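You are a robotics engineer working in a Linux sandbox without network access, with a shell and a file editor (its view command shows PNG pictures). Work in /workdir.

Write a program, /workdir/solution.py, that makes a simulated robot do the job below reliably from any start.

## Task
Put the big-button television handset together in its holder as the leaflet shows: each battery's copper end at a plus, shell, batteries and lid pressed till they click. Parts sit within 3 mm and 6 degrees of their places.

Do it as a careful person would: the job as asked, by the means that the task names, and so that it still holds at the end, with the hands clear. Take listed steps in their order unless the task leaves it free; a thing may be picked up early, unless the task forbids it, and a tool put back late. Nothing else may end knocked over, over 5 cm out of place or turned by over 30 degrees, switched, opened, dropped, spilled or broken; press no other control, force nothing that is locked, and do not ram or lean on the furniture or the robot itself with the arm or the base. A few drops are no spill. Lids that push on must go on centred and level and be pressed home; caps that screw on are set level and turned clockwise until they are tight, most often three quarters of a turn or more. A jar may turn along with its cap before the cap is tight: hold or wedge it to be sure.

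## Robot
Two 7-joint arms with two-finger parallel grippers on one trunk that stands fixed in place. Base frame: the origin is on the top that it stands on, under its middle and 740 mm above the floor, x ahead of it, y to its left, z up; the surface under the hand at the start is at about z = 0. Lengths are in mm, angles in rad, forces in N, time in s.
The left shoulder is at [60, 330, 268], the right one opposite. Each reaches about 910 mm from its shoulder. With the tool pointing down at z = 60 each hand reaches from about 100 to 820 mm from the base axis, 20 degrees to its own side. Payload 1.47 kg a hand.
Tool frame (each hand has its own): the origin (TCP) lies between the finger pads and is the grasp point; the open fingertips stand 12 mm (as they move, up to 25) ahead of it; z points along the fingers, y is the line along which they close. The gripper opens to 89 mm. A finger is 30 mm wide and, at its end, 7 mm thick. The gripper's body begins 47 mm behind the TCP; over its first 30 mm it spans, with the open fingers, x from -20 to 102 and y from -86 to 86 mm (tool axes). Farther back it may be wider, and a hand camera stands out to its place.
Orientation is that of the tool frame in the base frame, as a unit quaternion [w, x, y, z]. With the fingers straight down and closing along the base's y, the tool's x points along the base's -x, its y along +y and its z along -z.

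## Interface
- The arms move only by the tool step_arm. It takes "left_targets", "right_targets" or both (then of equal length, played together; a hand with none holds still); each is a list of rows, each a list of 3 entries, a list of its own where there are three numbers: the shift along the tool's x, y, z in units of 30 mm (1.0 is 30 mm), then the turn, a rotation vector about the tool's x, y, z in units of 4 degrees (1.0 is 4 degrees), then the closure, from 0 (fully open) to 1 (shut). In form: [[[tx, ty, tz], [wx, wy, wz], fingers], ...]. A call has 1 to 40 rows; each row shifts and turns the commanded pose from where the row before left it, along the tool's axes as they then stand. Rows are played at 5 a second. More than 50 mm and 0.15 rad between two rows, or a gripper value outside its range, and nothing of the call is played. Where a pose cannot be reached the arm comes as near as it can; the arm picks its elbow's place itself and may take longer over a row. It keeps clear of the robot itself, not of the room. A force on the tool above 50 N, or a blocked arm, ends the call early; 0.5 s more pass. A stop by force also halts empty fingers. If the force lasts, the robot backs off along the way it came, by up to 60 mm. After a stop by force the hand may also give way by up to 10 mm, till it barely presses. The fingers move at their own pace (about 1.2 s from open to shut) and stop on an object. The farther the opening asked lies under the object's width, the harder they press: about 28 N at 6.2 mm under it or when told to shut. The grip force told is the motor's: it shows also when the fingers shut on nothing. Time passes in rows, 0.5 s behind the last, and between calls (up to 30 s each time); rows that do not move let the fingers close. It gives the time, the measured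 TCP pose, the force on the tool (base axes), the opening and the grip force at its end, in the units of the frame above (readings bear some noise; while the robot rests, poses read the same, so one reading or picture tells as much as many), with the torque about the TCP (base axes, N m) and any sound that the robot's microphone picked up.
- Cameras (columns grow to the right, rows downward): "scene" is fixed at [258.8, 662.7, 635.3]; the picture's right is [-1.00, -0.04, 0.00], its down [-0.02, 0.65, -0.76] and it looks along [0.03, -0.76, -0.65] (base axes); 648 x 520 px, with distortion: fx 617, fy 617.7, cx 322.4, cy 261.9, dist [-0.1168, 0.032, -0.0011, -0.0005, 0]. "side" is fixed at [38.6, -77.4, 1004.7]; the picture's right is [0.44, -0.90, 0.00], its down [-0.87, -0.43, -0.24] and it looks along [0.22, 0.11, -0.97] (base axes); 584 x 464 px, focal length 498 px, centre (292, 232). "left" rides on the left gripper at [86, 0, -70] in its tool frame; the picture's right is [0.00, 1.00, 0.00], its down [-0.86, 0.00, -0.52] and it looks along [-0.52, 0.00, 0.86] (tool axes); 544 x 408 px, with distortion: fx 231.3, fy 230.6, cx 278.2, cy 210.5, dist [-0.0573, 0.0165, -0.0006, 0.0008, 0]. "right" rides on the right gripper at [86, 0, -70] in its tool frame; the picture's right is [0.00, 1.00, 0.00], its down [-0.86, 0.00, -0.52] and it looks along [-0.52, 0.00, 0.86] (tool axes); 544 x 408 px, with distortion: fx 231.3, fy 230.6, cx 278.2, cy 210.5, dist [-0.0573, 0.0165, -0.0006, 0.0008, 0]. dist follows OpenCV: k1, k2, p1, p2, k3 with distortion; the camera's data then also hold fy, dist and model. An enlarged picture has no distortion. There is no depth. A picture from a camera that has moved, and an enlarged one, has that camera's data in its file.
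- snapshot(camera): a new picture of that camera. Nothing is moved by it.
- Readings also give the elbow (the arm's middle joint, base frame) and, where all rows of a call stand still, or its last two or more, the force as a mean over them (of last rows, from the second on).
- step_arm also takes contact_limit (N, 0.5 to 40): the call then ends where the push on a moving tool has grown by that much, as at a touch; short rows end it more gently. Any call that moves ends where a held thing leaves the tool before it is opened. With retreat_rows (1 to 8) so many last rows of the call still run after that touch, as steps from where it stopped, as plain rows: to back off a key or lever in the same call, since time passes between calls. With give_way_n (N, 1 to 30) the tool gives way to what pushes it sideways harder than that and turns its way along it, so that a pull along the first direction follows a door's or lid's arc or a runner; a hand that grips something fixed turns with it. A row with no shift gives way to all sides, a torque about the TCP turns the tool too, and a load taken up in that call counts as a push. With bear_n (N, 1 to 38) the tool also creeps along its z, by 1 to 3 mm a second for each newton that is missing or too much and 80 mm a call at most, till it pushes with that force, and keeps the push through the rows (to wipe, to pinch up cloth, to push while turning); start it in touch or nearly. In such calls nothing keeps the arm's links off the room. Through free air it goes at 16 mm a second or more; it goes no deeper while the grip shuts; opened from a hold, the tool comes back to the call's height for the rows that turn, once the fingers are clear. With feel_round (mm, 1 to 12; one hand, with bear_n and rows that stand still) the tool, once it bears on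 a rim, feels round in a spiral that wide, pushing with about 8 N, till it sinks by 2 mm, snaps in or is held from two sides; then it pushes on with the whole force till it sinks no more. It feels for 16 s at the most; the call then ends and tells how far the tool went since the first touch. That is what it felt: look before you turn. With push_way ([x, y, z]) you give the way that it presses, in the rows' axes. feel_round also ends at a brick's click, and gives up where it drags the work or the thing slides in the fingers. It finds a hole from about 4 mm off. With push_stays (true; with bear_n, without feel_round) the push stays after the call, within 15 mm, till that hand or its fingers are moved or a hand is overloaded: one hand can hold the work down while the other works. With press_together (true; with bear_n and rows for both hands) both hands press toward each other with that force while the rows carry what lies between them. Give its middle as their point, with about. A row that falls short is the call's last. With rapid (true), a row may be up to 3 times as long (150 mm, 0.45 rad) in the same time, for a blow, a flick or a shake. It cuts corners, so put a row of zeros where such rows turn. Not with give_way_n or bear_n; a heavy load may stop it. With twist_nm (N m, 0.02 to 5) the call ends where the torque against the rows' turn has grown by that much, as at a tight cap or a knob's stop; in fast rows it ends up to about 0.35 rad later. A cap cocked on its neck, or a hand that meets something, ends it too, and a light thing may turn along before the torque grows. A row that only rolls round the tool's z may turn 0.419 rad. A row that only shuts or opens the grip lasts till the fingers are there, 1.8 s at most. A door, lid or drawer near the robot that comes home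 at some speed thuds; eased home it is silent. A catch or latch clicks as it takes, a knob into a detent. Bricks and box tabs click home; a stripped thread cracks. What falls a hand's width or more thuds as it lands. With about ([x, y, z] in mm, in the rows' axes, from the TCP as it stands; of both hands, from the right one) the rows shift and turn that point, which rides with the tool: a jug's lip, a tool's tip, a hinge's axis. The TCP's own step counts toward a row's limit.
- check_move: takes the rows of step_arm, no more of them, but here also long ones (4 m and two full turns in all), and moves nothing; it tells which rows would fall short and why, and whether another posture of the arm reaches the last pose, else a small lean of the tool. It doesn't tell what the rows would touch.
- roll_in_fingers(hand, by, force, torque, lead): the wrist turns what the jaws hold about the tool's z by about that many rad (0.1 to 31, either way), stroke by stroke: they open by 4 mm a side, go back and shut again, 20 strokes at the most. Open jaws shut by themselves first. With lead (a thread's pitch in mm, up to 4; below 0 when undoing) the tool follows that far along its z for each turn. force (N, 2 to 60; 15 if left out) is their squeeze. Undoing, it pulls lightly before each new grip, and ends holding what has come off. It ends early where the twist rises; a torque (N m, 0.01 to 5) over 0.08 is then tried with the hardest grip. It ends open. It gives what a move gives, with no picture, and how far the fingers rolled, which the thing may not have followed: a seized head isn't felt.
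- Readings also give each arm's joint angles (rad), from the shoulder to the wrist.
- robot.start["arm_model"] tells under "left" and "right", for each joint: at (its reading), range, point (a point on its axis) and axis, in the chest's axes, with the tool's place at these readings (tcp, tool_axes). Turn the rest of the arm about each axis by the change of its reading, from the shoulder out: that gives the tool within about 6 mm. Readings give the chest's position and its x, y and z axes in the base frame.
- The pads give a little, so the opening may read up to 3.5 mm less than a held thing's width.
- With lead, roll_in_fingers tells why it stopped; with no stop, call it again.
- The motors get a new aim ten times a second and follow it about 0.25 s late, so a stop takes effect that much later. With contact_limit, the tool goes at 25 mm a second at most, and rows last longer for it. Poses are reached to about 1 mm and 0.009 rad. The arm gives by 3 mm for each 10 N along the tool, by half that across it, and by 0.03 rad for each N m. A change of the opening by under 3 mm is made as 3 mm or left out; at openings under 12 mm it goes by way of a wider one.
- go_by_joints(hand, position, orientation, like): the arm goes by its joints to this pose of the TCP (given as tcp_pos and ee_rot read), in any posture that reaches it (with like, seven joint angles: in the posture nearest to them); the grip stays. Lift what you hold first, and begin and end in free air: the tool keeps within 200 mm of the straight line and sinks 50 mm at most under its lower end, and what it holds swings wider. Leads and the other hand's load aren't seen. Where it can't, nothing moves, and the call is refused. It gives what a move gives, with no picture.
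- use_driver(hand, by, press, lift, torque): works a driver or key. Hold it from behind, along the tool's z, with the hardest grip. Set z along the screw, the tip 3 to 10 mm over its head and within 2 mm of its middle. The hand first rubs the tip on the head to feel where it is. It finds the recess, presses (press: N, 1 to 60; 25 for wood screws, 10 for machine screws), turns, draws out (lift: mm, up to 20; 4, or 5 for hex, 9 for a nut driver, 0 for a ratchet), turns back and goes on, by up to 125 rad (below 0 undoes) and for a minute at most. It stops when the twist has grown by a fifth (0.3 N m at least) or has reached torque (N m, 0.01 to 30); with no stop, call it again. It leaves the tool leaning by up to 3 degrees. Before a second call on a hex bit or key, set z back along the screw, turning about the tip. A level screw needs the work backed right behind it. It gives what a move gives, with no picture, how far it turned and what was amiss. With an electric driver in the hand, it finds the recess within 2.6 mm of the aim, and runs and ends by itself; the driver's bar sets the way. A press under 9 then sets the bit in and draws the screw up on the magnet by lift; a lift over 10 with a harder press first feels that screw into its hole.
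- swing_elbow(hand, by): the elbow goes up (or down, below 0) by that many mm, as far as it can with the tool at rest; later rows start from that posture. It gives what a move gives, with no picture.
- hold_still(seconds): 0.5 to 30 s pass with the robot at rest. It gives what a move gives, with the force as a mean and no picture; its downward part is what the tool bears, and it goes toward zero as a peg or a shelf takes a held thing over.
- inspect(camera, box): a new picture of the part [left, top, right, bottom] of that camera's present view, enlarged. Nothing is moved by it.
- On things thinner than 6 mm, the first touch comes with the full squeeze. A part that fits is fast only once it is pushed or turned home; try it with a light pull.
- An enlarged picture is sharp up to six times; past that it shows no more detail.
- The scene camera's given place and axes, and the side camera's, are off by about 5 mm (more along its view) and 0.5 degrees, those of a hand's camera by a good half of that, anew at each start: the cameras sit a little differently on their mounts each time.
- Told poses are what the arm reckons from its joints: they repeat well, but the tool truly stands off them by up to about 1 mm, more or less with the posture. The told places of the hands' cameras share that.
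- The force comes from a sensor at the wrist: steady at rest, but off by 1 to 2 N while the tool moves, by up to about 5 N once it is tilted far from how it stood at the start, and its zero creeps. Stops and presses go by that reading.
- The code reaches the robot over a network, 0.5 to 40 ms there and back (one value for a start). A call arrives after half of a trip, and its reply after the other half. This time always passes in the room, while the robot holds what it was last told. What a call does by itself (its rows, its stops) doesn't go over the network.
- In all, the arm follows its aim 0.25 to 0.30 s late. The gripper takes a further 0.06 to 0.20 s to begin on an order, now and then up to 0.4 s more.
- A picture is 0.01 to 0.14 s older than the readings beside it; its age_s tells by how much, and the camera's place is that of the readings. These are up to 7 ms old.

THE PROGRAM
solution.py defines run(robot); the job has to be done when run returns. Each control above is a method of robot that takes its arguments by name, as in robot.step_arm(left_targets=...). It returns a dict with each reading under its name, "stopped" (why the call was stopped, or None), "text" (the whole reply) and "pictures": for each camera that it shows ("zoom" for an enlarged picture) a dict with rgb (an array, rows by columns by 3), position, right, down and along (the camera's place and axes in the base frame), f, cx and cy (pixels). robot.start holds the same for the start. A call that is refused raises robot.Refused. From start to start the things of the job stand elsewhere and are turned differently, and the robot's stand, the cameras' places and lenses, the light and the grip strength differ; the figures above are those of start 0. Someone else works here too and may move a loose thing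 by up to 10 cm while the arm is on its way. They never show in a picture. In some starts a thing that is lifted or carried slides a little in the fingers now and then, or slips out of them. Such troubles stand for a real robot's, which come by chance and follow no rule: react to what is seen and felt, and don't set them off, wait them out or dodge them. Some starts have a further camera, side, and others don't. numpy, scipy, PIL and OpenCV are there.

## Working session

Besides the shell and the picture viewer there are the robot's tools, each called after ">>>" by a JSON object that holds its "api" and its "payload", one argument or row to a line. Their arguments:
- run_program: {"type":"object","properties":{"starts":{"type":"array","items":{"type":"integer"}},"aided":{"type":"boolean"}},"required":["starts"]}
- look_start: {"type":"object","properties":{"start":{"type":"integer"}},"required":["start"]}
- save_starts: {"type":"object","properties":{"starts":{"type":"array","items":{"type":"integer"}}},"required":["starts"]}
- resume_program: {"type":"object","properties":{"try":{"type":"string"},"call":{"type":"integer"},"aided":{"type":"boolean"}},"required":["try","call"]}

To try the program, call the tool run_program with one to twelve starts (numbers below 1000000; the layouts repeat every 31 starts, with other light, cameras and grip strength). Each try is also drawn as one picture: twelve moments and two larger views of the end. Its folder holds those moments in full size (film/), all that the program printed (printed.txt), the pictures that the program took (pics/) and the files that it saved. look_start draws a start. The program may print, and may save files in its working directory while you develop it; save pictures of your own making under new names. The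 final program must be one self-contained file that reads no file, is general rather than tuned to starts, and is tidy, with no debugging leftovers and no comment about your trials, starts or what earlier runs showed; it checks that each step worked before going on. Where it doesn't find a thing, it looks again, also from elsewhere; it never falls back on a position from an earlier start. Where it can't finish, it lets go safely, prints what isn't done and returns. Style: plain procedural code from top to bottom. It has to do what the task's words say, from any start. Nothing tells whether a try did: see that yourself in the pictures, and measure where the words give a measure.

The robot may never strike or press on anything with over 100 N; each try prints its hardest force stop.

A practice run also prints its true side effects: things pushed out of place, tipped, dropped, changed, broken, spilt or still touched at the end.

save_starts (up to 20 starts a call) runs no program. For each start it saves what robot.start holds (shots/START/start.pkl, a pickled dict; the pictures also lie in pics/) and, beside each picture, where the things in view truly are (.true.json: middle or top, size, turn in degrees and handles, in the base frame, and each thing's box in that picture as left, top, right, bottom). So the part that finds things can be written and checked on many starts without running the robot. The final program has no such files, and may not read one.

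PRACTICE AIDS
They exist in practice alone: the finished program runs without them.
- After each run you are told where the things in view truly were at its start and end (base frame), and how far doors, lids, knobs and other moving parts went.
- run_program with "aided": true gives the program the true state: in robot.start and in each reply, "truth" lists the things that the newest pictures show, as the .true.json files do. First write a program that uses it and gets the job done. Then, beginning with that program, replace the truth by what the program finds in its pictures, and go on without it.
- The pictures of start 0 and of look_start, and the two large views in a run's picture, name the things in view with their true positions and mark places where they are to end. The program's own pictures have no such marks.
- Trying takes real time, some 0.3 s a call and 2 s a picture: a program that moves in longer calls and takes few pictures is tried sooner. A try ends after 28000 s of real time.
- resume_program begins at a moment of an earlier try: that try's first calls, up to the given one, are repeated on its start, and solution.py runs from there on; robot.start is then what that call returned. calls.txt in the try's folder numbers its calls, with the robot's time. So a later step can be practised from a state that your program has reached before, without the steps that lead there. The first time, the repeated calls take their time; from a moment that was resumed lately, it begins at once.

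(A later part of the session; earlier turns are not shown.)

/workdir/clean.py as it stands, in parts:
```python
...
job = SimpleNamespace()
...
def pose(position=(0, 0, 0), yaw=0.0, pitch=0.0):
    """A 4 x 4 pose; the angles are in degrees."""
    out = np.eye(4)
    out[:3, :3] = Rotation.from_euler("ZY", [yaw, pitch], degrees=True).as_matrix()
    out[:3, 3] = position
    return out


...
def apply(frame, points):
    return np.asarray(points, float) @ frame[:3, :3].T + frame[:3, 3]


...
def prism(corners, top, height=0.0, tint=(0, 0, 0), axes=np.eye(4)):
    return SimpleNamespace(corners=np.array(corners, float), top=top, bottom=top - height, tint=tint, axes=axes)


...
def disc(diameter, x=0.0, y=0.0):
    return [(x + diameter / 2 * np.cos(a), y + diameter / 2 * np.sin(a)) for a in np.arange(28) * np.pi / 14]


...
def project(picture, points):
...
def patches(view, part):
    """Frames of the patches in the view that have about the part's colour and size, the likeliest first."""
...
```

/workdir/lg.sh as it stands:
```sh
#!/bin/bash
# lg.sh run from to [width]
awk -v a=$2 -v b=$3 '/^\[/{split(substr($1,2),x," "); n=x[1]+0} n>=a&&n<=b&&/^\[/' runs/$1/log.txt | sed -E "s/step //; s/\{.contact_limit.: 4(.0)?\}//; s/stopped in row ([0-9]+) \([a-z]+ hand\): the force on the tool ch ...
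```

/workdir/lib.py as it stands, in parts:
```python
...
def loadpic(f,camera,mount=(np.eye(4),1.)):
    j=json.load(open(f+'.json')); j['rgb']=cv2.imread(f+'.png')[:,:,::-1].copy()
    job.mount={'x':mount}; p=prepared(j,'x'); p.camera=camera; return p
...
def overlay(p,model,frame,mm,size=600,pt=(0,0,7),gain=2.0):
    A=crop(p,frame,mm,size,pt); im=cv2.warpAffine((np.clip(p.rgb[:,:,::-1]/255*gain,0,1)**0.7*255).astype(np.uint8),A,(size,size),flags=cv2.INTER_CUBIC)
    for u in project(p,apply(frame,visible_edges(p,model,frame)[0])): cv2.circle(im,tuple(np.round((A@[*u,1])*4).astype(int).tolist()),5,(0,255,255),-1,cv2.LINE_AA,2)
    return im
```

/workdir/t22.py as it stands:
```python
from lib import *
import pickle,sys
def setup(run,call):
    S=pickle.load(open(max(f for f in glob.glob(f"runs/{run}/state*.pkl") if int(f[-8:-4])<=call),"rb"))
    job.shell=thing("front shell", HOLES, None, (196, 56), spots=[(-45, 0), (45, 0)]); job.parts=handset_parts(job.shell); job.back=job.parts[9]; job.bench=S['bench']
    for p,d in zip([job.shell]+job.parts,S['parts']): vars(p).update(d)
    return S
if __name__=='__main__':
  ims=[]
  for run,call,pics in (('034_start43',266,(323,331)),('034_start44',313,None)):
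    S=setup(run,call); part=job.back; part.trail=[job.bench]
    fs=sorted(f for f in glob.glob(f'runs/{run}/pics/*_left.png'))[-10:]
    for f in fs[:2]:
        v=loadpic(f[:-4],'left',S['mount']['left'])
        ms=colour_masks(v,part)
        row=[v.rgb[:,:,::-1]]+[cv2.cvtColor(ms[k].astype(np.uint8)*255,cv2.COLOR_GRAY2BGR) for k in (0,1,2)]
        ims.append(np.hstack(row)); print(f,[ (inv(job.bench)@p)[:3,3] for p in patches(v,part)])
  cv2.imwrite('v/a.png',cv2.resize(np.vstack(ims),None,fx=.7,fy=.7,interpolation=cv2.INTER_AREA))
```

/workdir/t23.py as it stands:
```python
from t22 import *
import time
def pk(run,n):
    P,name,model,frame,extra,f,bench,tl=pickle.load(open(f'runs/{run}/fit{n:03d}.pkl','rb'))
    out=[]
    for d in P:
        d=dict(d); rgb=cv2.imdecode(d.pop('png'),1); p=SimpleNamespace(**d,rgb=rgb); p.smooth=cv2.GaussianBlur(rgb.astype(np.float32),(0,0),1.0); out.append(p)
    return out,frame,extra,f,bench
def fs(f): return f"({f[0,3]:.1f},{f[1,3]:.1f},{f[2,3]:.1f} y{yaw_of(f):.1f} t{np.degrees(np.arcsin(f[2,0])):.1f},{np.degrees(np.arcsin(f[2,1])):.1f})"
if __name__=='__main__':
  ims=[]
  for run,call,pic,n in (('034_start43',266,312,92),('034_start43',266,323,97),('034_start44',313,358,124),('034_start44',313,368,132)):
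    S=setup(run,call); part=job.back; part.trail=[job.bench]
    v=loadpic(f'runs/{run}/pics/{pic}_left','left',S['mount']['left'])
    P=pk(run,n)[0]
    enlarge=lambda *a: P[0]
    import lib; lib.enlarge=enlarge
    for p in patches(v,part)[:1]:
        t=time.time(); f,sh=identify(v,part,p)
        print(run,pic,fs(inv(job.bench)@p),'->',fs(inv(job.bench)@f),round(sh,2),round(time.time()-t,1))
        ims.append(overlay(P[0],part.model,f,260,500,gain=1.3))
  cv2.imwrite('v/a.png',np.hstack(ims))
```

>>> {"api": "run_program", "payload": {
  "starts": [100,102,103,104,107,108,109,111,112,113]
}}

```text
start 100: the program ran to its end; ended at 330 s after 283 calls; force stops 0; side effects: none; picture: runs/054_start100/film.png
truly, at the start (base frame, mm): round button middle [397.0, 164.0, 8.0], turned 164.0 degrees; rocker button middle [241.0, 182.0, 8.0], turned -87.0 degrees; rocker button middle [465.0, 161.0, 8.0], turned -121.0 degrees; big round button middle [301.0, 102.0, 8.0], turned -75.0 degrees; square button middle [346.0, 282.0, 8.0], turned 91.0 degrees; square button middle [286.0, 185.0, 8.0], turned -68.0 degrees; square button middle [230.0, 98.0, 8.0], turned -93.0 degrees; square button middle [277.0, 20.0, 8.0], turned -106.0 degrees; circuit board middle [438.0, -3.0, 17.0], turned -91.0 degrees; handset back shell middle [150.0, -63.0, 10.0], turned -62.0 degrees; copper-ended battery middle [273.0, -112.0, 5.0], turned 12.0 degrees; copper-ended battery middle [296.0, -315.0, 10.0], turned 81.0 degrees; battery lid middle [359.0, -279.0, 18.0], turned -103.0 degrees; router middle [574.0, -338.0, 80.0], turned -90.0 degrees; battery rest middle [310.0, -268.0, 9.0], turned -103.0 degrees; video plug middle [408.0,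 -353.0, 6.0], turned -90.0 degrees
truly, at the end (base frame, mm): round button middle [366.0, -112.0, 19.0], turned 178.0 degrees; rocker button middle [368.0, -79.0, 19.0], turned -90.0 degrees; rocker button middle [343.0, -79.0, 19.0], turned -90.0 degrees; big round button middle [355.0, -41.0, 19.0], turned -89.0 degrees; square button middle [368.0, -9.0, 19.0], turned 90.0 degrees; square button middle [343.0, -9.0, 19.0], turned -90.0 degrees; square button middle [368.0, 19.0, 19.0], turned -91.0 degrees; square button middle [343.0, 19.0, 19.0], turned -92.0 degrees; circuit board middle [355.0, -39.0, 32.0], turned -90.0 degrees; handset back shell middle [355.0, -39.0, 33.0], turned -90.0 degrees; copper-ended battery middle [348.0, 10.0, 37.0], turned -90.0 degrees; copper-ended battery middle [362.0, 10.0, 37.0], turned 90.0 degrees; battery lid middle [355.0, 10.0, 43.0], turned -90.0 degrees; network plug middle [410.0, -523.0, 7.0], turned -90.0 degrees; video lead middle [294.0, -405.0, 3.0]
The handset is put together.

start 102: the program ran to its end; ended at 561 s after 374 calls; force stops 0; side effects: none; picture: runs/054_start102/film.png
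truly, at the start (base frame, mm): round button middle [406.0, 141.0, 8.0], turned -125.0 degrees; rocker button middle [227.0, 164.0, 8.0], turned 42.0 degrees; rocker button middle [277.0, 129.0, 8.0], turned -32.0 degrees; big round button middle [452.0, 65.0, 8.0], turned -114.0 degrees; square button middle [440.0, 210.0, 8.0], turned 95.0 degrees; square button middle [252.0, 74.0, 8.0], turned -79.0 degrees; square button middle [385.0, 101.0, 8.0], turned -82.0 degrees; square button middle [344.0, 114.0, 8.0], turned 160.0 degrees; circuit board middle [449.0, -94.0, 17.0], turned -84.0 degrees; handset back shell middle [176.0, -35.0, 10.0], turned -24.0 degrees; copper-ended battery middle [168.0, -246.0, 5.0], turned -105.0 degrees; copper-ended battery middle [294.0, -228.0, 13.0], turned -90.0 degrees; battery lid middle [360.0, -216.0, 18.0], turned -97.0 degrees; handset front shell middle [355.0, -40.0, 24.0], turned -90.0 degrees; handset leaflet middle [616.0, -65.0, 133.0], turned -89.0 degrees; battery rest middle [310.0, -210.0, 9.0], turned -97.0 degrees
truly, at the end (base frame, mm): round button middle [366.0, -113.0, 19.0], turned -179.0 degrees; rocker button middle [343.0, -80.0, 19.0], turned 90.0 degrees; rocker button middle [368.0, -80.0, 19.0], turned -90.0 degrees; big round button middle [355.0, -42.0, 19.0], turned -90.0 degrees; square button middle [368.0, -9.0, 19.0], turned 89.0 degrees; square button middle [342.0, -10.0, 19.0], turned -90.0 degrees; square button middle [368.0, 19.0, 19.0], turned -90.0 degrees; square button middle [342.0, 18.0, 19.0], turned 180.0 degrees; circuit board middle [355.0, -39.0, 32.0], turned -90.0 degrees; handset back shell middle [355.0, -39.0, 33.0], turned -90.0 degrees; copper-ended battery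 middle [362.0, 10.0, 37.0], turned 90.0 degrees; copper-ended battery middle [348.0, 10.0, 37.0], turned -90.0 degrees; battery lid middle [355.0, 10.0, 43.0], turned -90.0 degrees; video lead middle [294.0, -405.0, 3.0]
73 loca first rocker; 99 go held thing l; 103 down second rocker; 105 show second rocker; 257 gras first battery; 268 gras first battery; 287 down first battery; 313 gras second battery; 335 down second battery; The handset is put together.

start 103: the program ran to its end; ended at 416 s after 313 calls; force stops 0; side effects: none; picture: runs/054_start103/film.png
truly, at the start (base frame, mm): round button middle [346.0, 118.0, 8.0], turned -113.0 degrees; rocker button middle [222.0, 160.0, 8.0], turned -161.0 degrees; rocker button middle [434.0, 254.0, 8.0], turned 134.0 degrees; big round button middle [288.0, 128.0, 8.0], turned -87.0 degrees; square button middle [443.0, 201.0, 8.0], turned 90.0 degrees; square button middle [287.0, 86.0, 8.0], turned 41.0 degrees; square button middle [343.0, 260.0, 8.0], turned -17.0 degrees; square button middle [370.0, 162.0, 8.0], turned 175.0 degrees; circuit board middle [449.0, -56.0, 17.0], turned -95.0 degrees; handset back shell middle [216.0, -51.0, 10.0], turned -63.0 degrees; copper-ended battery middle [263.0, -238.0, 13.0], turned -96.0 degrees; copper-ended battery middle [312.0, -180.0, 5.0], turned -166.0 degrees; battery lid middle [372.0, -249.0, 18.0], turned -96.0 degrees; handset leaflet middle [609.0, -55.0, 133.0], turned -90.0 degrees; ribbed rest middle [449.0, -56.0, 6.0], turned -95.0 degrees; handset front shell middle [355.0, -40.0, 24.0], turned -90.0 degrees
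truly, at the end (base frame, mm): round button middle [367.0, -114.0, 19.0], turned -89.0 degrees; rocker button middle [368.0, -81.0, 19.0], turned -90.0 degrees; rocker button middle [343.0, -80.0, 19.0], turned 90.0 degrees; big round button middle [356.0, -42.0, 19.0], turned -90.0 degrees; square button middle [368.0, -10.0, 19.0], turned 90.0 degrees; square button middle [343.0, -11.0, 19.0], turned 0.0 degrees; square button middle [368.0, 18.0, 19.0], turned -89.0 degrees; square button middle [343.0, 17.0, 19.0], turned -179.0 degrees; circuit board middle [356.0, -41.0, 32.0], turned -90.0 degrees; handset back shell middle [356.0, -40.0, 33.0], turned -90.0 degrees; copper-ended battery middle [363.0, 9.0, 37.0], turned 91.0 degrees; copper-ended battery middle [348.0, 9.0, 37.0], turned -90.0 degrees; battery lid middle [356.0, 9.0, 43.0], turned -90.0 degrees
124 loca orange; 142 down orange; The handset is put together.

start 104: the program ran to its end; ended at 410 s after 305 calls; force stops 0; side effects: none; picture: runs/054_start104/film.png
truly, at the start (base frame, mm): round button middle [368.0, 218.0, 8.0], turned 91.0 degrees; rocker button middle [240.0, 249.0, 8.0], turned 108.0 degrees; rocker button middle [434.0, 286.0, 8.0], turned 23.0 degrees; big round button middle [267.0, 187.0, 8.0], turned -65.0 degrees; square button middle [439.0, 219.0, 8.0], turned 68.0 degrees; square button middle [333.0, 205.0, 8.0], turned -25.0 degrees; square button middle [207.0, 178.0, 8.0], turned 85.0 degrees; square button middle [351.0, 146.0, 8.0], turned 57.0 degrees; circuit board middle [409.0, 38.0, 17.0], turned -95.0 degrees; handset back shell middle [160.0, 40.0, 10.0], turned -68.0 degrees; copper-ended battery middle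 [174.0, -127.0, 5.0], turned 167.0 degrees; copper-ended battery middle [290.0, -175.0, 13.0], turned -90.0 degrees; battery lid middle [355.0, -175.0, 18.0], turned -90.0 degrees; handset leaflet middle [572.0, -4.0, 133.0], turned -90.0 degrees; router middle [524.0, -288.0, 80.0], turned -90.0 degrees; battery rest middle [305.0, -175.0, 9.0], turned -90.0 degrees
truly, at the end (base frame, mm): round button middle [316.0, -64.0, 19.0], turned 90.0 degrees; rocker button middle [318.0, -30.0, 19.0], turned 90.0 degrees; rocker button middle [292.0, -30.0, 19.0], turned 90.0 degrees; big round button middle [305.0, 8.0, 19.0], turned -90.0 degrees; square button middle [318.0, 39.0, 19.0], turned 90.0 degrees; square button middle [293.0, 40.0, 19.0], turned -90.0 degrees; square button middle [318.0, 67.0, 19.0], turned 90.0 degrees; square button middle [293.0, 67.0, 19.0], turned 0.0 degrees; circuit board middle [305.0, 9.0, 32.0], turned -90.0 degrees; handset back shell middle [305.0, 9.0, 33.0], turned -90.0 degrees; copper-ended battery middle [312.0, 58.0, 37.0], turned 91.0 degrees; copper-ended battery middle [298.0, 58.0, 37.0], turned -90.0 degrees; battery lid middle [305.0, 58.0, 44.0], turned -90.0 degrees; network plug middle [360.0, -473.0, 7.0], turned -90.0 degrees; receiver middle [524.0, -645.0, 45.0], turned -90.0 degrees
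The handset is put together.
305 go ;

start 107: the program ran to its end; ended at 604 s after 316 calls; force stops 0; side effects: none; picture: runs/054_start107/film.png
truly, at the start (base frame, mm): round button middle [339.0, 78.0, 8.0], turned -100.0 degrees; rocker button middle [73.0, -13.0, 8.0], turned 102.0 degrees; rocker button middle [378.0, 99.0, 8.0], turned 108.0 degrees; big round button middle [282.0, 107.0, 8.0], turned -55.0 degrees; square button middle [519.0, 143.0, 8.0], turned 141.0 degrees; square button middle [228.0, -56.0, 8.0], turned 175.0 degrees; square button middle [172.0, 63.0, 8.0], turned -81.0 degrees; square button middle [402.0, 40.0, 8.0], turned -172.0 degrees; circuit board middle [419.0, -149.0, 17.0], turned -90.0 degrees; handset back shell middle [69.0, -108.0, 10.0], turned 4.0 degrees; copper-ended battery middle [201.0, -258.0, 13.0], turned 61.0 degrees; copper-ended battery middle [176.0, -343.0, 5.0], turned -27.0 degrees; battery lid middle [332.0, -259.0, 18.0], turned -83.0 degrees; handset leaflet middle [570.0, -110.0, 133.0], turned -94.0 degrees; router middle [524.0, -388.0, 80.0], turned -90.0 degrees; battery rest middle [282.0, -265.0, 9.0], turned -83.0 degrees
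truly, at the end (base frame, mm): round button middle [339.0, 78.0, 8.0], turned -100.0 degrees; rocker button middle [73.0, -13.0, 8.0], turned 102.0 degrees; rocker button middle [317.0, -130.0, 19.0], turned 90.0 degrees; big round button middle [305.0, -92.0, 19.0], turned -90.0 degrees; square button middle [519.0, 143.0, 8.0], turned 141.0 degrees; square button middle [228.0, -56.0, 8.0], turned 175.0 degrees; square button middle [172.0, 63.0, 8.0], turned -81.0 degrees; square button middle [402.0, 40.0, 8.0], turned -172.0 degrees; circuit board middle [419.0, -149.0, 17.0], turned -90.0 degrees; handset back shell middle [69.0, -108.0, 10.0], turned 4.0 degrees; copper-ended battery middle [201.0, -258.0, 13.0], turned 61.0 degrees; copper-ended battery middle [176.0, -343.0, 5.0], turned -27.0 degrees; battery lid middle [332.0, -259.0, 18.0], turned -83.0 degrees; network plug middle [360.0, -573.0, 7.0], turned -90.0 degrees; video lead middle [244.0, -455.0, 3.0]; video plug middle [358.0, -507.0, 6.0], turned -90.0 degrees
166 gras second rocker; Stopped: the second rocker was not found. Not fitted: second rocker, round button, orange button, green button, yellow button, blue button, circuit board, back shell, first battery, second battery, battery lid

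start 108: the program ran to its end; ended at 514 s after 368 calls; force stops 0; side effects: none; picture: runs/054_start108/film.png
truly, at the start (base frame, mm): round button middle [453.0, 210.0, 8.0], turned -82.0 degrees; rocker button middle [281.0, 255.0, 8.0], turned 1.0 degrees; rocker button middle [408.0, 272.0, 8.0], turned 21.0 degrees; big round button middle [353.0, 216.0, 8.0], turned -88.0 degrees; square button middle [473.0, 305.0, 8.0], turned -155.0 degrees; square button middle [218.0, 141.0, 8.0], turned 144.0 degrees; square button middle [252.0, 183.0, 8.0], turned 11.0 degrees; square button middle [395.0, 216.0, 8.0], turned -154.0 degrees; circuit board middle [460.0, 60.0, 17.0], turned -90.0 degrees; handset back shell middle [171.0, -66.0, 10.0], turned -82.0 degrees; copper-ended battery middle [255.0, -57.0, 5.0], turned -119.0 degrees; copper-ended battery middle [362.0, -188.0, 5.0], turned -88.0 degrees; battery lid middle [426.0, -114.0, 18.0], turned -89.0 degrees; router middle [574.0, -238.0, 80.0], turned -90.0 degrees; battery rest middle [376.0, -115.0, 9.0], turned -89.0 degrees; handset leaflet middle [601.0, 142.0, 133.0], turned -89.0 degrees
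truly, at the end (base frame, mm): round button middle [366.0, -13.0, 19.0], turned -89.0 degrees; rocker button middle [343.0, 20.0, 19.0], turned -90.0 degrees; rocker button middle [368.0, 20.0, 19.0], turned -90.0 degrees; big round button middle [356.0, 57.0, 19.0], turned -89.0 degrees; square button middle [368.0, 89.0, 19.0], turned -180.0 degrees; square button middle [343.0, 89.0, 19.0], turned 178.0 degrees; square button middle [368.0, 117.0, 19.0], turned 3.0 degrees; square button middle [343.0, 117.0, 19.0], turned 178.0 degrees; circuit board middle [356.0, 60.0, 32.0], turned -90.0 degrees; handset back shell middle [356.0, 59.0, 33.0], turned -90.0 degrees; copper-ended battery middle [348.0, 108.0, 37.0], turned -90.0 degrees; copper-ended battery middle [362.0, 108.0, 37.0], turned 90.0 degrees; battery lid middle [356.0, 108.0, 44.0], turned -89.0 degrees
264 sits second battery; 270 down second battery; 279 sits second battery; 285 down second battery; 309 loca battery lid; 348 down battery lid; The handset is put together.

start 109: the program ran to its end; ended at 533 s after 368 calls; force stops 0; side effects: none; picture: runs/054_start109/film.png
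truly, at the start (base frame, mm): round button middle [457.0, 206.0, 8.0], turned -96.0 degrees; rocker button middle [212.0, 255.0, 8.0], turned 118.0 degrees; rocker button middle [449.0, 375.0, 8.0], turned -12.0 degrees; big round button middle [343.0, 259.0, 8.0], turned -73.0 degrees; square button middle [452.0, 285.0, 8.0], turned -159.0 degrees; square button middle [287.0, 237.0, 8.0], turned 150.0 degrees; square button middle [294.0, 275.0, 8.0], turned -137.0 degrees; square button middle [348.0, 204.0, 8.0], turned -72.0 degrees; circuit board middle [459.0, 58.0, 17.0], turned -91.0 degrees; handset back shell middle [214.0, 70.0, 10.0], turned 99.0 degrees; copper-ended battery middle [288.0, -35.0, 5.0], turned -99.0 degrees; copper-ended battery middle [331.0, -123.0, 13.0], turned -88.0 degrees; battery lid middle [395.0, -120.0, 18.0], turned -88.0 degrees; ribbed rest middle [459.0, 58.0, 6.0], turned -91.0 degrees; handset leaflet middle [607.0, 115.0, 133.0], turned -92.0 degrees; router middle [574.0, -238.0, 80.0], turned -90.0 degrees
truly, at the end (base frame, mm): round button middle [367.0, -13.0, 19.0], turned -89.0 degrees; rocker button middle [368.0, 20.0, 19.0], turned 90.0 degrees; rocker button middle [343.0, 20.0, 19.0], turned -90.0 degrees; big round button middle [355.0, 58.0, 19.0], turned -90.0 degrees; square button middle [368.0, 90.0, 19.0], turned -180.0 degrees; square button middle [343.0, 90.0, 19.0], turned 90.0 degrees; square button middle [368.0, 118.0, 19.0], turned -180.0 degrees; square button middle [343.0, 118.0, 19.0], turned -91.0 degrees; circuit board middle [356.0, 60.0, 32.0], turned -90.0 degrees; handset back shell middle [356.0, 60.0, 33.0], turned -90.0 degrees; copper-ended battery middle [348.0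, 109.0, 37.0], turned -89.0 degrees; copper-ended battery middle [362.0, 109.0, 37.0], turned 90.0 degrees; battery lid middle [355.0, 108.0, 44.0], turned -90.0 degrees
48 loca big; 84 down first rocker; 280 down back shell; The handset is put together.

start 111: the program ran to its end; ended at 380 s after 307 calls; force stops 0; side effects: none; picture: runs/054_start111/film.png
truly, at the start (base frame, mm): round button middle [458.0, 24.0, 8.0], turned 145.0 degrees; rocker button middle [290.0, 85.0, 8.0], turned -89.0 degrees; rocker button middle [378.0, 91.0, 8.0], turned -83.0 degrees; big round button middle [287.0, 13.0, 8.0], turned -101.0 degrees; square button middle [435.0, 76.0, 8.0], turned 51.0 degrees; square button middle [155.0, -41.0, 8.0], turned 2.0 degrees; square button middle [324.0, 100.0, 8.0], turned 63.0 degrees; square button middle [391.0, 9.0, 8.0], turned -107.0 degrees; circuit board middle [452.0, -142.0, 17.0], turned -97.0 degrees; handset back shell middle [157.0, -139.0, 10.0], turned 14.0 degrees; copper-ended battery middle [235.0, -300.0, 13.0], turned 103.0 degrees; copper-ended battery middle [273.0, -418.0, 5.0], turned 104.0 degrees; battery lid middle [330.0, -321.0, 18.0], turned -90.0 degrees; router middle [574.0, -438.0, 80.0], turned -90.0 degrees; video plug middle [408.0, -453.0, 6.0], turned -90.0 degrees; battery rest middle [280.0, -321.0, 9.0], turned -90.0 degrees
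truly, at the end (base frame, mm): round button middle [367.0, -212.0, 19.0], turned 92.0 degrees; rocker button middle [368.0, -179.0, 19.0], turned -90.0 degrees; rocker button middle [343.0, -179.0, 19.0], turned -90.0 degrees; big round button middle [356.0, -141.0, 19.0], turned -89.0 degrees; square button middle [368.0, -109.0, 19.0], turned 0.0 degrees; square button middle [368.0, -81.0, 19.0], turned -1.0 degrees; square button middle [343.0, -81.0, 19.0], turned -90.0 degrees; circuit board middle [356.0, -139.0, 32.0], turned -90.0 degrees; handset back shell middle [356.0, -139.0, 33.0], turned -90.0 degrees; copper-ended battery middle [363.0, -90.0, 37.0], turned 90.0 degrees; copper-ended battery middle [349.0, -90.0, 37.0], turned -91.0 degrees; battery lid middle [356.0, -90.0, 43.0], turned -90.0 degrees; video lead middle [294.0, -505.0, 3.0]; network plug middle [410.0, -623.0, 7.0], turned -90.0 degrees; video plug middle [408.0, -557.0, 6.0], turned -90.0 degrees
268 down second battery; The handset is put together.

start 112: the program ran to its end; ended at 392 s after 302 calls; force stops 0; side effects: none; picture: runs/054_start112/film.png
truly, at the start (base frame, mm): round button middle [388.0, 195.0, 8.0], turned -53.0 degrees; rocker button middle [150.0, 103.0, 8.0], turned 3.0 degrees; rocker button middle [389.0, 262.0, 8.0], turned -43.0 degrees; big round button middle [247.0, 79.0, 8.0], turned 121.0 degrees; square button middle [483.0, 163.0, 8.0], turned -81.0 degrees; square button middle [270.0, 159.0, 8.0], turned -160.0 degrees; square button middle [430.0, 144.0, 8.0], turned 132.0 degrees; square button middle [358.0, 114.0, 8.0], turned -68.0 degrees; circuit board middle [463.0, 11.0, 17.0], turned -96.0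 degrees; handset back shell middle [175.0, -55.0, 10.0], turned 29.0 degrees; copper-ended battery middle [397.0, -307.0, 5.0], turned -39.0 degrees; copper-ended battery middle [232.0, -218.0, 13.0], turned -87.0 degrees; battery lid middle [297.0, -215.0, 18.0], turned -87.0 degrees; handset front shell middle [355.0, -40.0, 24.0], turned -90.0 degrees; handset leaflet middle [617.0, -36.0, 133.0], turned -90.0 degrees; ribbed rest middle [463.0, 11.0, 6.0], turned -96.0 degrees
truly, at the end (base frame, mm): round button middle [367.0, -113.0, 19.0], turned -90.0 degrees; rocker button middle [343.0, -80.0, 19.0], turned -89.0 degrees; big round button middle [356.0, -41.0, 19.0], turned 90.0 degrees; square button middle [368.0, -9.0, 19.0], turned -90.0 degrees; square button middle [343.0, -9.0, 19.0], turned -180.0 degrees; square button middle [368.0, 19.0, 19.0], turned 90.0 degrees; square button middle [343.0, 19.0, 19.0], turned -90.0 degrees; circuit board middle [356.0, -40.0, 32.0], turned -90.0 degrees; handset back shell middle [356.0, -39.0, 33.0], turned -90.0 degrees; copper-ended battery middle [363.0, 10.0, 37.0], turned 90.0 degrees; copper-ended battery middle [349.0, 10.0, 37.0], turned -90.0 degrees; battery lid middle [356.0, 10.0, 43.0], turned -90.0 degrees; network plug middle [410.0, -523.0, 7.0], turned -90.0 degrees; video lead middle [294.0, -405.0, 3.0]
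255 sits second battery; 261 down second battery; The handset is put together.

start 113: the program ran to its end; ended at 370 s after 288 calls; force stops 0; side effects: none; picture: runs/054_start113/film.png
truly, at the start (base frame, mm): round button middle [432.0, 130.0, 8.0], turned 17.0 degrees; rocker button middle [245.0, 164.0, 8.0], turned 102.0 degrees; rocker button middle [498.0, 138.0, 8.0], turned -121.0 degrees; big round button middle [282.0, 77.0, 8.0], turned -107.0 degrees; square button middle [419.0, 216.0, 8.0], turned -130.0 degrees; square button middle [279.0, -87.0, 8.0], turned -62.0 degrees; square button middle [329.0, 119.0, 8.0], turned -115.0 degrees; square button middle [388.0, 119.0, 8.0], turned -54.0 degrees; circuit board middle [453.0, -4.0, 17.0], turned -83.0 degrees; handset back shell middle [136.0, 49.0, 10.0], turned 64.0 degrees; copper-ended battery middle [284.0, -177.0, 5.0], turned -137.0 degrees; copper-ended battery middle [348.0, -275.0, 13.0], turned -88.0 degrees; battery lid middle [413.0, -272.0, 18.0], turned -88.0 degrees; router middle [574.0, -338.0, 80.0], turned -90.0 degrees; handset leaflet middle [630.0, -38.0, 133.0], turned -90.0 degrees; handset front shell middle [355.0, -40.0, 24.0], turned -90.0 degrees
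truly, at the end (base frame, mm): round button middle [366.0, -112.0, 19.0], turned -1.0 degrees; rocker button middle [367.0, -79.0, 19.0], turned 90.0 degrees; rocker button middle [343.0, -79.0, 19.0], turned -90.0 degrees; big round button middle [355.0, -41.0, 19.0], turned -91.0 degrees; square button middle [368.0, -9.0, 19.0], turned 180.0 degrees; square button middle [343.0, -10.0, 19.0], turned -90.0 degrees; square button middle [368.0, 18.0, 19.0], turned -90.0 degrees; square button middle [343.0, 18.0, 19.0], turned -91.0 degrees; circuit board middle [355.0, -39.0, 32.0], turned -90.0 degrees; handset back shell middle [355.0, -40.0, 33.0], turned -90.0 degrees; copper-ended battery middle [348.0, 9.0, 37.0], turned -90.0 degrees; copper-ended battery middle [362.0, 9.0, 37.0], turned 90.0 degrees; battery lid middle [355.0, 9.0, 44.0], turned -90.0 degrees; video lead middle [294.0, -405.0, 3.0]
The handset is put together.
```

```bash
cd /workdir; ./lg.sh 054_start107 60 200 140 | grep -v "identify\|no colour" | head -90; ./lg.sh 054_start104 300 310 200
```

```text
[60 62s] r go/hover 2 (1.67,-0.77,79.94 y-90.20 t-0.1,-0.1) F [-0.4 0.2 -0.1] o 35.6 J0.5,-0.2,0.2 
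[61 62s] fit#36 shows_seated BIG 0.93 (1.86,-0.01,11.00 y-179.66 t-0.0,0.0) d (-0.13,-0.40,0.00 y0.45 t-0.0,0.0)
[63 64s] r go/look_down 6 (0.39,-38.87,241.34 y-89.96 t-14.9,0.1) F [-0.7 0.1 -0.2] o 88.8 J0.6,-0.4,0.1 
[68 66s] r go/look_down 4 (-0.07,76.53,254.04 y-89.97 t0.0,0.2) F [-0.5 0. 0.1] o 88.8 J0.5,-0.2,0.1 
[74 66s] ==== plan first rocker right 90 (0, 0, 0) (-188.16,73.14,0.13 y-162.28 t-0.0,0.0)
[75 69s] r go/hover 8 (-188.26,72.93,70.14 y-72.25 t0.1,0.1) F [-0.6 0. 0.1] o 33.6 J0.7,0.4,0.2 
[76 69s] fit#43 locate ROCKER 0.88 (-188.97,72.76,0.13 y-162.18 t0.0,0.0) d (0.89,0.11,-0.00 y0.10 t0.0,-0.0)
[77 72s] r creep/grasp 13 (-189.26,72.23,35.24 y-72.25 t0.1,0.1) F [-0.5 0.2 -0.1] o 27.6 J0.7,0.5,0.2 
[78 74s] r set_opening/holding/gras 1 (-189.36,72.33,35.34 y-72.25 t0.1,0.1) F [-0.5 0.2 0.4] o 13.6 J0.7,0.5,0.2 
[79 77s] r go/put_in 14 (40.37,11.65,56.84 y-90.20 t-0.2,0.1) F [-0.7 0. 0.1] o 13.6 J0.5,-0.1,0.2 
[80 77s] fit#44 sits_well ROCKER 0.71 (40.32,11.01,21.73 y179.81 t-0.1,0.2) d (0.12,0.85,0.00 y0.01 t-0.0,-0.0)
[81 77s] fit#45 measure_base shell 0.81 (-0.20,-0.11,-0.01 y-0.12 t0.0,0.0) d (0.07,0.29,-0.00 y-0.00 t-0.0,0.0)
[81 77s] fit#46 measure_base shell 0.81 (-0.20,-0.11,-0.01 y-0.12 t0.0,0.0) d (0.07,-0.20,-0.00 y-0.01 t-0.0,0.0)
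[82 79s] r creep/lower_in 5 (39.67,12.05,49.44 y-90.09 t-0.2,0.1) F [-0.5 -0.2 -0.1] o 13.6 J0.5,-0.1,0.2 
[83 80s] r set_opening/let_go/put_i 1 (39.67,12.05,49.34 y-90.09 t-0.2,0.1) F [-0.4 -0.3 0. ] o 22.4 J0.5,-0.1,0.2 
[84 82s] r slide/lift/let_go 4 (39.37,12.05,80.04 y-90.09 t0.0,0.0) F [-0.4 -0.1 -0.1] o 22.4 J0.5,-0.2,0.2 
[85 83s] r go/hover 2 (39.57,11.95,81.14 y-90.09 t0.0,0.0) F [-0.6 -0.1 -0.2] o 37.7 J0.5,-0.2,0.2 
[86 83s] fit#47 shows_seated ROCKER 0.87 (39.72,12.05,11.08 y179.58 t-0.0,0.0) d (0.11,0.26,0.09 y-0.30 t-0.0,0.0)
[88 85s] r go/look_down 6 (0.89,-39.07,241.54 y-89.89 t-15.1,-0.2) F [-0.3 0.1 -0.3] o 88.8 J0.6,-0.4,0.1 
[91 86s] r go/look_down 4 (0.33,76.73,254.14 y-89.74 t-0.1,-0.0) F [-0.4 -0.2 -0.4] o 88.8 J0.5,-0.2,0.1 
[95 88s] r go/look_down 5 (-190.36,61.63,242.04 y-89.99 t-14.8,-0.1) F [-0.5 -0.1 -0.4] o 88.8 J0.7,0.3,0.2 
[99 91s] r go/look_down 9 (190.36,20.72,240.84 y-90.11 t-14.9,-0.2) F [-0.4 -0.1 0. ] o 88.8 J0.3,-0.5,-0.2 
[103 94s] r go/look_down 9 (-169.78,-89.16,241.64 y-89.99 t-14.9,-0.1) F [-0.8 -0.2 -0.3] o 88.8 J0.6,-0.0,0.4 
[107 96s] r go/look_down 9 (-10.14,-179.18,241.44 y-29.96 t-14.9,0.0) F [-0.5 0.1 -0.2] o 88.8 J0.9,-0.6,0.3 
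[111 98s] swin r straighten/go/look_down 0 (-10.34,-178.98,241.44 y-30.06 t-14.9,0.0) F [-0.4 0.1 -0.2] o 88.8 J0.9,-0.6,0.3 {'hand': 'right
[112 101s] r go/look_down 13 (-200.07,80.13,248.84 y-90.09 t15.1,-0.0) F [-0.8 0.1 0.1] o 88.8 J0.6,0.2,0.4 
[118 103s] r go/look_down 6 (0.06,15.63,254.54 y-90.09 t-0.0,-0.2) F [-0.7 -0.1 -0.5] o 88.8 J0.5,-0.4,0.2 
[121 107s] r go/park 14 (597.15,-149.38,301.54 y-14.83 t-0.1,-0.1) F [-0.4 0. -0.3] o 88.8 J0.5,-1.4,-0.9 
[123 109s] swin l straighten/go/look_down 0 (-604.77,74.32,299.04 y150.29 t0.2,-0.1) F [-0.4 0.1 0. ] o 88.8 J0.1,-0.4,-0.5 {'hand': 'left',
[124 112s] l go/look_down 15 (0.71,-69.47,249.74 y89.92 t15.2,-0.0) F [-0.2 0.4 -0.2] o 88.8 J0.7,0.0,0.3 
[128 114s] l go/look_down 5 (-0.22,-21.37,241.84 y90.14 t-15.1,-0.0) F [-0.5 -0.1 0. ] o 88.8 J0.8,-0.1,0.4 
[133 116s] l go/look_down 6 (-189.94,30.03,250.14 y89.96 t15.1,-0.4) F [-0.3 0.2 -0.3] o 88.8 J0.6,-0.2,-0.0 
[136 119s] l go/look_down 9 (146.09,-35.40,249.44 y150.09 t15.0,0.0) F [-0.2 0.8 -0.5] o 88.8 J0.9,0.3,0.3 
[139 124s] l go/look_down 20 (-170.18,-88.86,241.24 y-90.02 t-15.1,-0.3) F [-0.3 0.3 -0.2] o 88.8 J0.8,-0.5,0.1 
[143 126s] l go/look_down 6 (60.14,-139.14,241.04 y-90.21 t-15.1,-0.1) F [-0.4 0.4 -0.3] o 88.8 J0.9,0.1,0.3 
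[146 128s] l go/look_down 9 (-200.57,79.53,250.54 y-90.02 t14.9,0.3) F [-0.5 -0.3 0.1] o 88.8 J0.7,-0.4,0.0 
[150 130s] l go/look_down 6 (-0.07,80.63,240.84 y-89.89 t-14.8,-0.2) F [-0.4 0.2 -0.3] o 88.8 J0.7,0.3,0.1 
[154 132s] l go/look_down 3 (-0.74,23.23,166.24 y-89.96 t-15.1,0.1) F [-0.2 0.3 -0.3] o 88.8 J0.8,0.3,0.1 
[161 154s] l go/look_down 6 (91.34,55.37,87.54 y-91.56 t14.9,-0.2) F [-0.5 -0.4 0. ] o 88.8 J1.1,0.5,-0.0 
[163 154s] ==== plan second rocker left 0 (0, 0, 0) TIP (84.44,114.59,30.30 y-0.42 t0.0,0.0)
[164 163s] l go/hover 15 (80.71,115.07,107.04 y-0.38 t-0.0,-0.2) F [-0.5 -0.1 -0.1] o 34.9 J1.1,0.6,-0.2 
[165 167s] l creep/grasp 19 (80.21,114.97,49.14 y-0.38 t-0.0,-0.2) F [-0.3 -0.3 0. ] o 24.8 J1.1,0.7,-0.2 
[166 168s] l set_opening/holding/gras 1 (80.21,114.97,49.14 y-0.38 t-0.0,-0.2) F [-0.2 -0.2 0.1] o 0.0 J1.1,0.7,-0.2 
[166 168s] !!!! FAILED grasp second rocker
[167 170s] l set_opening/let_go/pick_ 1 (80.21,115.07,49.14 y-0.38 t-0.0,-0.2) F [-0.2 -0.3 0.1] o 22.8 J1.1,0.7,-0.2 
[168 171s] l slide/lift/let_go 4 (80.31,114.97,79.34 y-0.38 t-0.0,-0.2) F [-0.3 -0.1 -0.1] o 22.8 J1.1,0.7,-0.2 
[170 175s] l go/look_down 16 (84.44,59.17,156.64 y-90.18 t15.4,-0.1) F [-0.3 -1.1 0. ] o 88.8 J1.1,0.4,-0.0 
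[177 199s] l go/look_down 13 (30.01,114.34,157.14 y-179.90 t15.0,0.1) F [-0.4 0.1 -0.2] o 88.8 J0.5,0.3,0.4 
[184 223s] l go/look_down 15 (-0.56,-136.97,253.24 y90.14 t-0.2,-0.2) F [-0.3 -0.4 0.1] o 88.8 J0.7,-0.2,0.6 
[191 245s] l go/look_down 4 (-0.12,-21.37,241.04 y89.67 t-14.9,-0.1) F [-0.6 -0.6 0.2] o 88.8 J0.6,-0.1,0.6 
[198 267s] l go/look_down 6 (-189.74,29.73,249.84 y90.37 t14.8,0.0) F [-0.4 0.1 0. ] o 88.8 J0.4,-0.2,0.2 
[300 395s] l set_opening/touch/press_ 1 (-48.08,0.02,100.22 y179.94 t0.1,-0.2) F [0. 0.8 0. ] o 0.0 J1.0,-0.1,-0.1 
[301 396s] l go/touch 2 (-49.38,0.82,113.72 y178.81 t-0.0,-0.2) F [-0.1 0.4 -0.3] o 0.0 J0.9,-0.2,-0.1 
[302 399s] l creep/touch/press_home 15 (-49.08,1.22,73.12 y178.81 t-0.0,-0.2) F [-0.2 0.8 0.9] o 0.0 J0.9,-0.1,-0.1 TOUCH 14
[303 401s] l bear/press_home 8 (-48.98,1.32,72.92 y178.81 t-0.0,-0.2) F [-3.7 5. 12.8] o 0.0 J0.9,-0.1,-0.1 {'bear_n': 12} 
[304 403s] l slide/lift/press_home 4 (-49.48,0.62,98.62 y178.81 t-0.0,-0.2) F [ 0. 0.4 -0.3] o 0.0 J0.9,-0.1,-0.1 
[305 410s] l go/park 33 (-641.93,-54.90,299.72 y179.62 t-0.3,0.2) F [-0.1 0.5 0. ] o 0.0 J0.5,-1.0,-1.0 
[305 410s] GO FAILED left (-641.66,-59.20,300.22 y179.94 t-0.0,0.0) at (-641.93,-54.90,299.72 y179.62 t-0.3,0.2) [ 0.51 -1.03 -0.97 2.12 -0.8 1.72 -1.86]
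```

View /workdir/runs/054_start107/film.png

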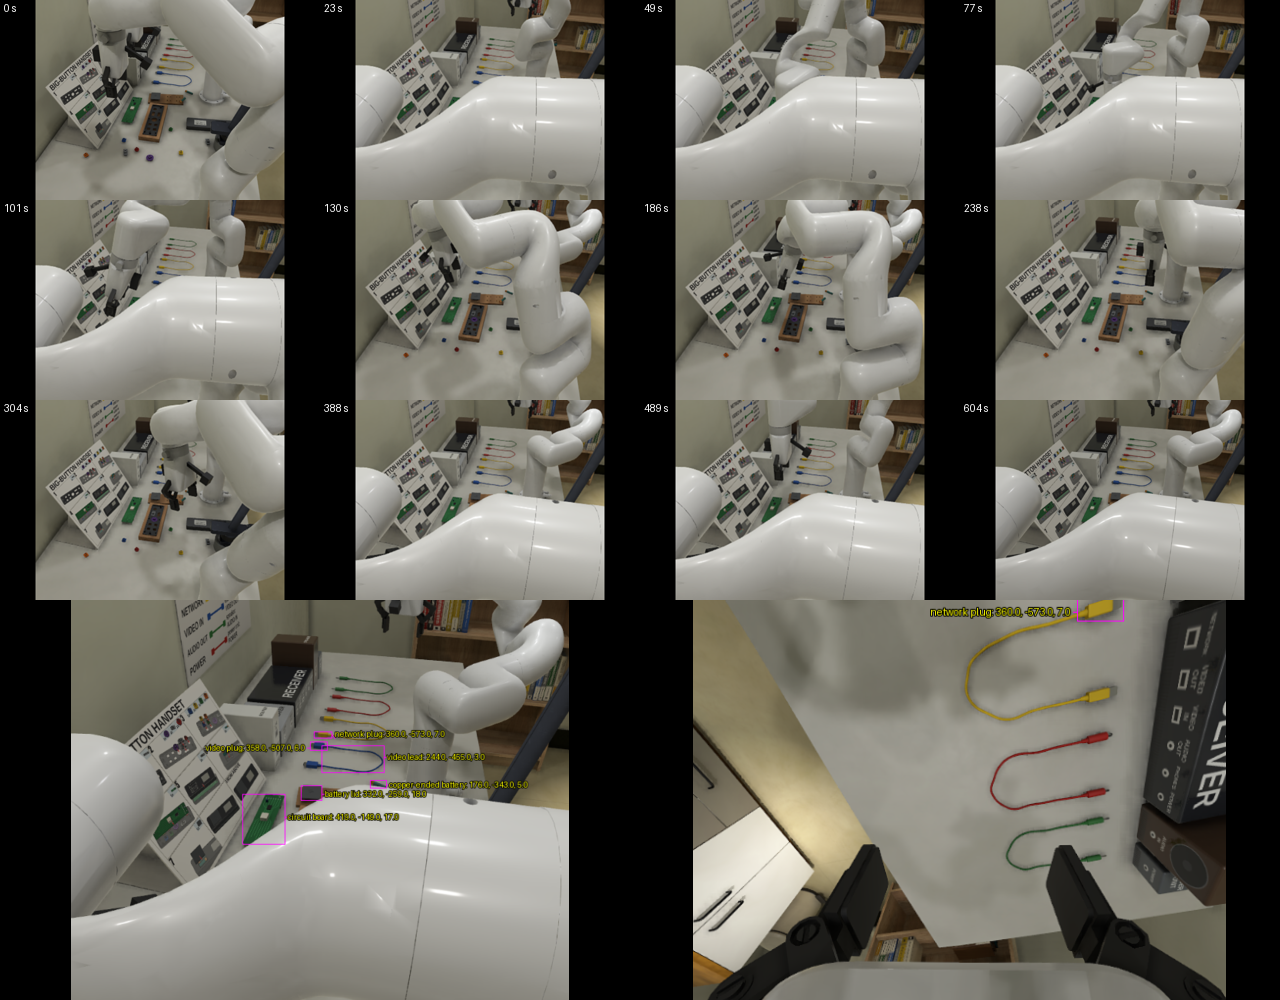

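```bash
cd /workdir; cat > t31.py <<'EOF'
from t23 import *
run='054_start107'
S=setup(run,100); part=job.parts[2]; part.place=None; part.trail=[]
true=pose((73,-13,0),102)
ims=[]
for f in sorted(glob.glob(f'runs/{run}/pics/*_left.png')+glob.glob(f'runs/{run}/pics/*_right.png')):
    cam=f.split('_')[-1][:-4]
    V=loadpic(f[:-4],cam,S['mount'][cam]); u=project(V,apply(true,(0,0,7)))
    if 10<u[0]<534 and 10<u[1]<398 and len(ims)<20:
        im=overlay(V,[prism(disc(60),0)],true,160,330,gain=1.2); cv2.putText(im,f.split('/')[-1],(5,15),0,0.5,(0,0,255),1); ims.append(im)
        print(f[-13:],u.round(),[ (p[:2,3]-true[:2,3]).round() for p in patches(V,part) if norm(p[:3,3]-true[:3,3])<40])
while len(ims)%5: ims.append(ims[0]*0)
cv2.imwrite('v/a.png',np.vstack([np.hstack(ims[i:i+5]) for i in range(0,len(ims),5)]))
EOF
rm -f v/a.png; python t31.py
```

```text
045_right.png [237. 212.] []
074_right.png [236. 212.] []
079_right.png [242. 294.] []
102_right.png [237. 212.] []
105_right.png [242. 293.] []
110_right.png [334. 246.] []
114_right.png [148. 233.] []
119_right.png [337. 192.] []
123_right.png [208.  74.] []
129_right.png [345. 354.] []
135_right.png [241. 273.] []
/142_left.png [338.  67.] []
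/155_left.png [453. 248.] []
/159_left.png [336. 191.] []
/163_left.png [184. 165.] []
/166_left.png [343. 353.] []
/171_left.png [242. 251.] []
/175_left.png [233. 268.] []
/213_left.png [344.  64.] []
/237_left.png [453. 247.] []
```

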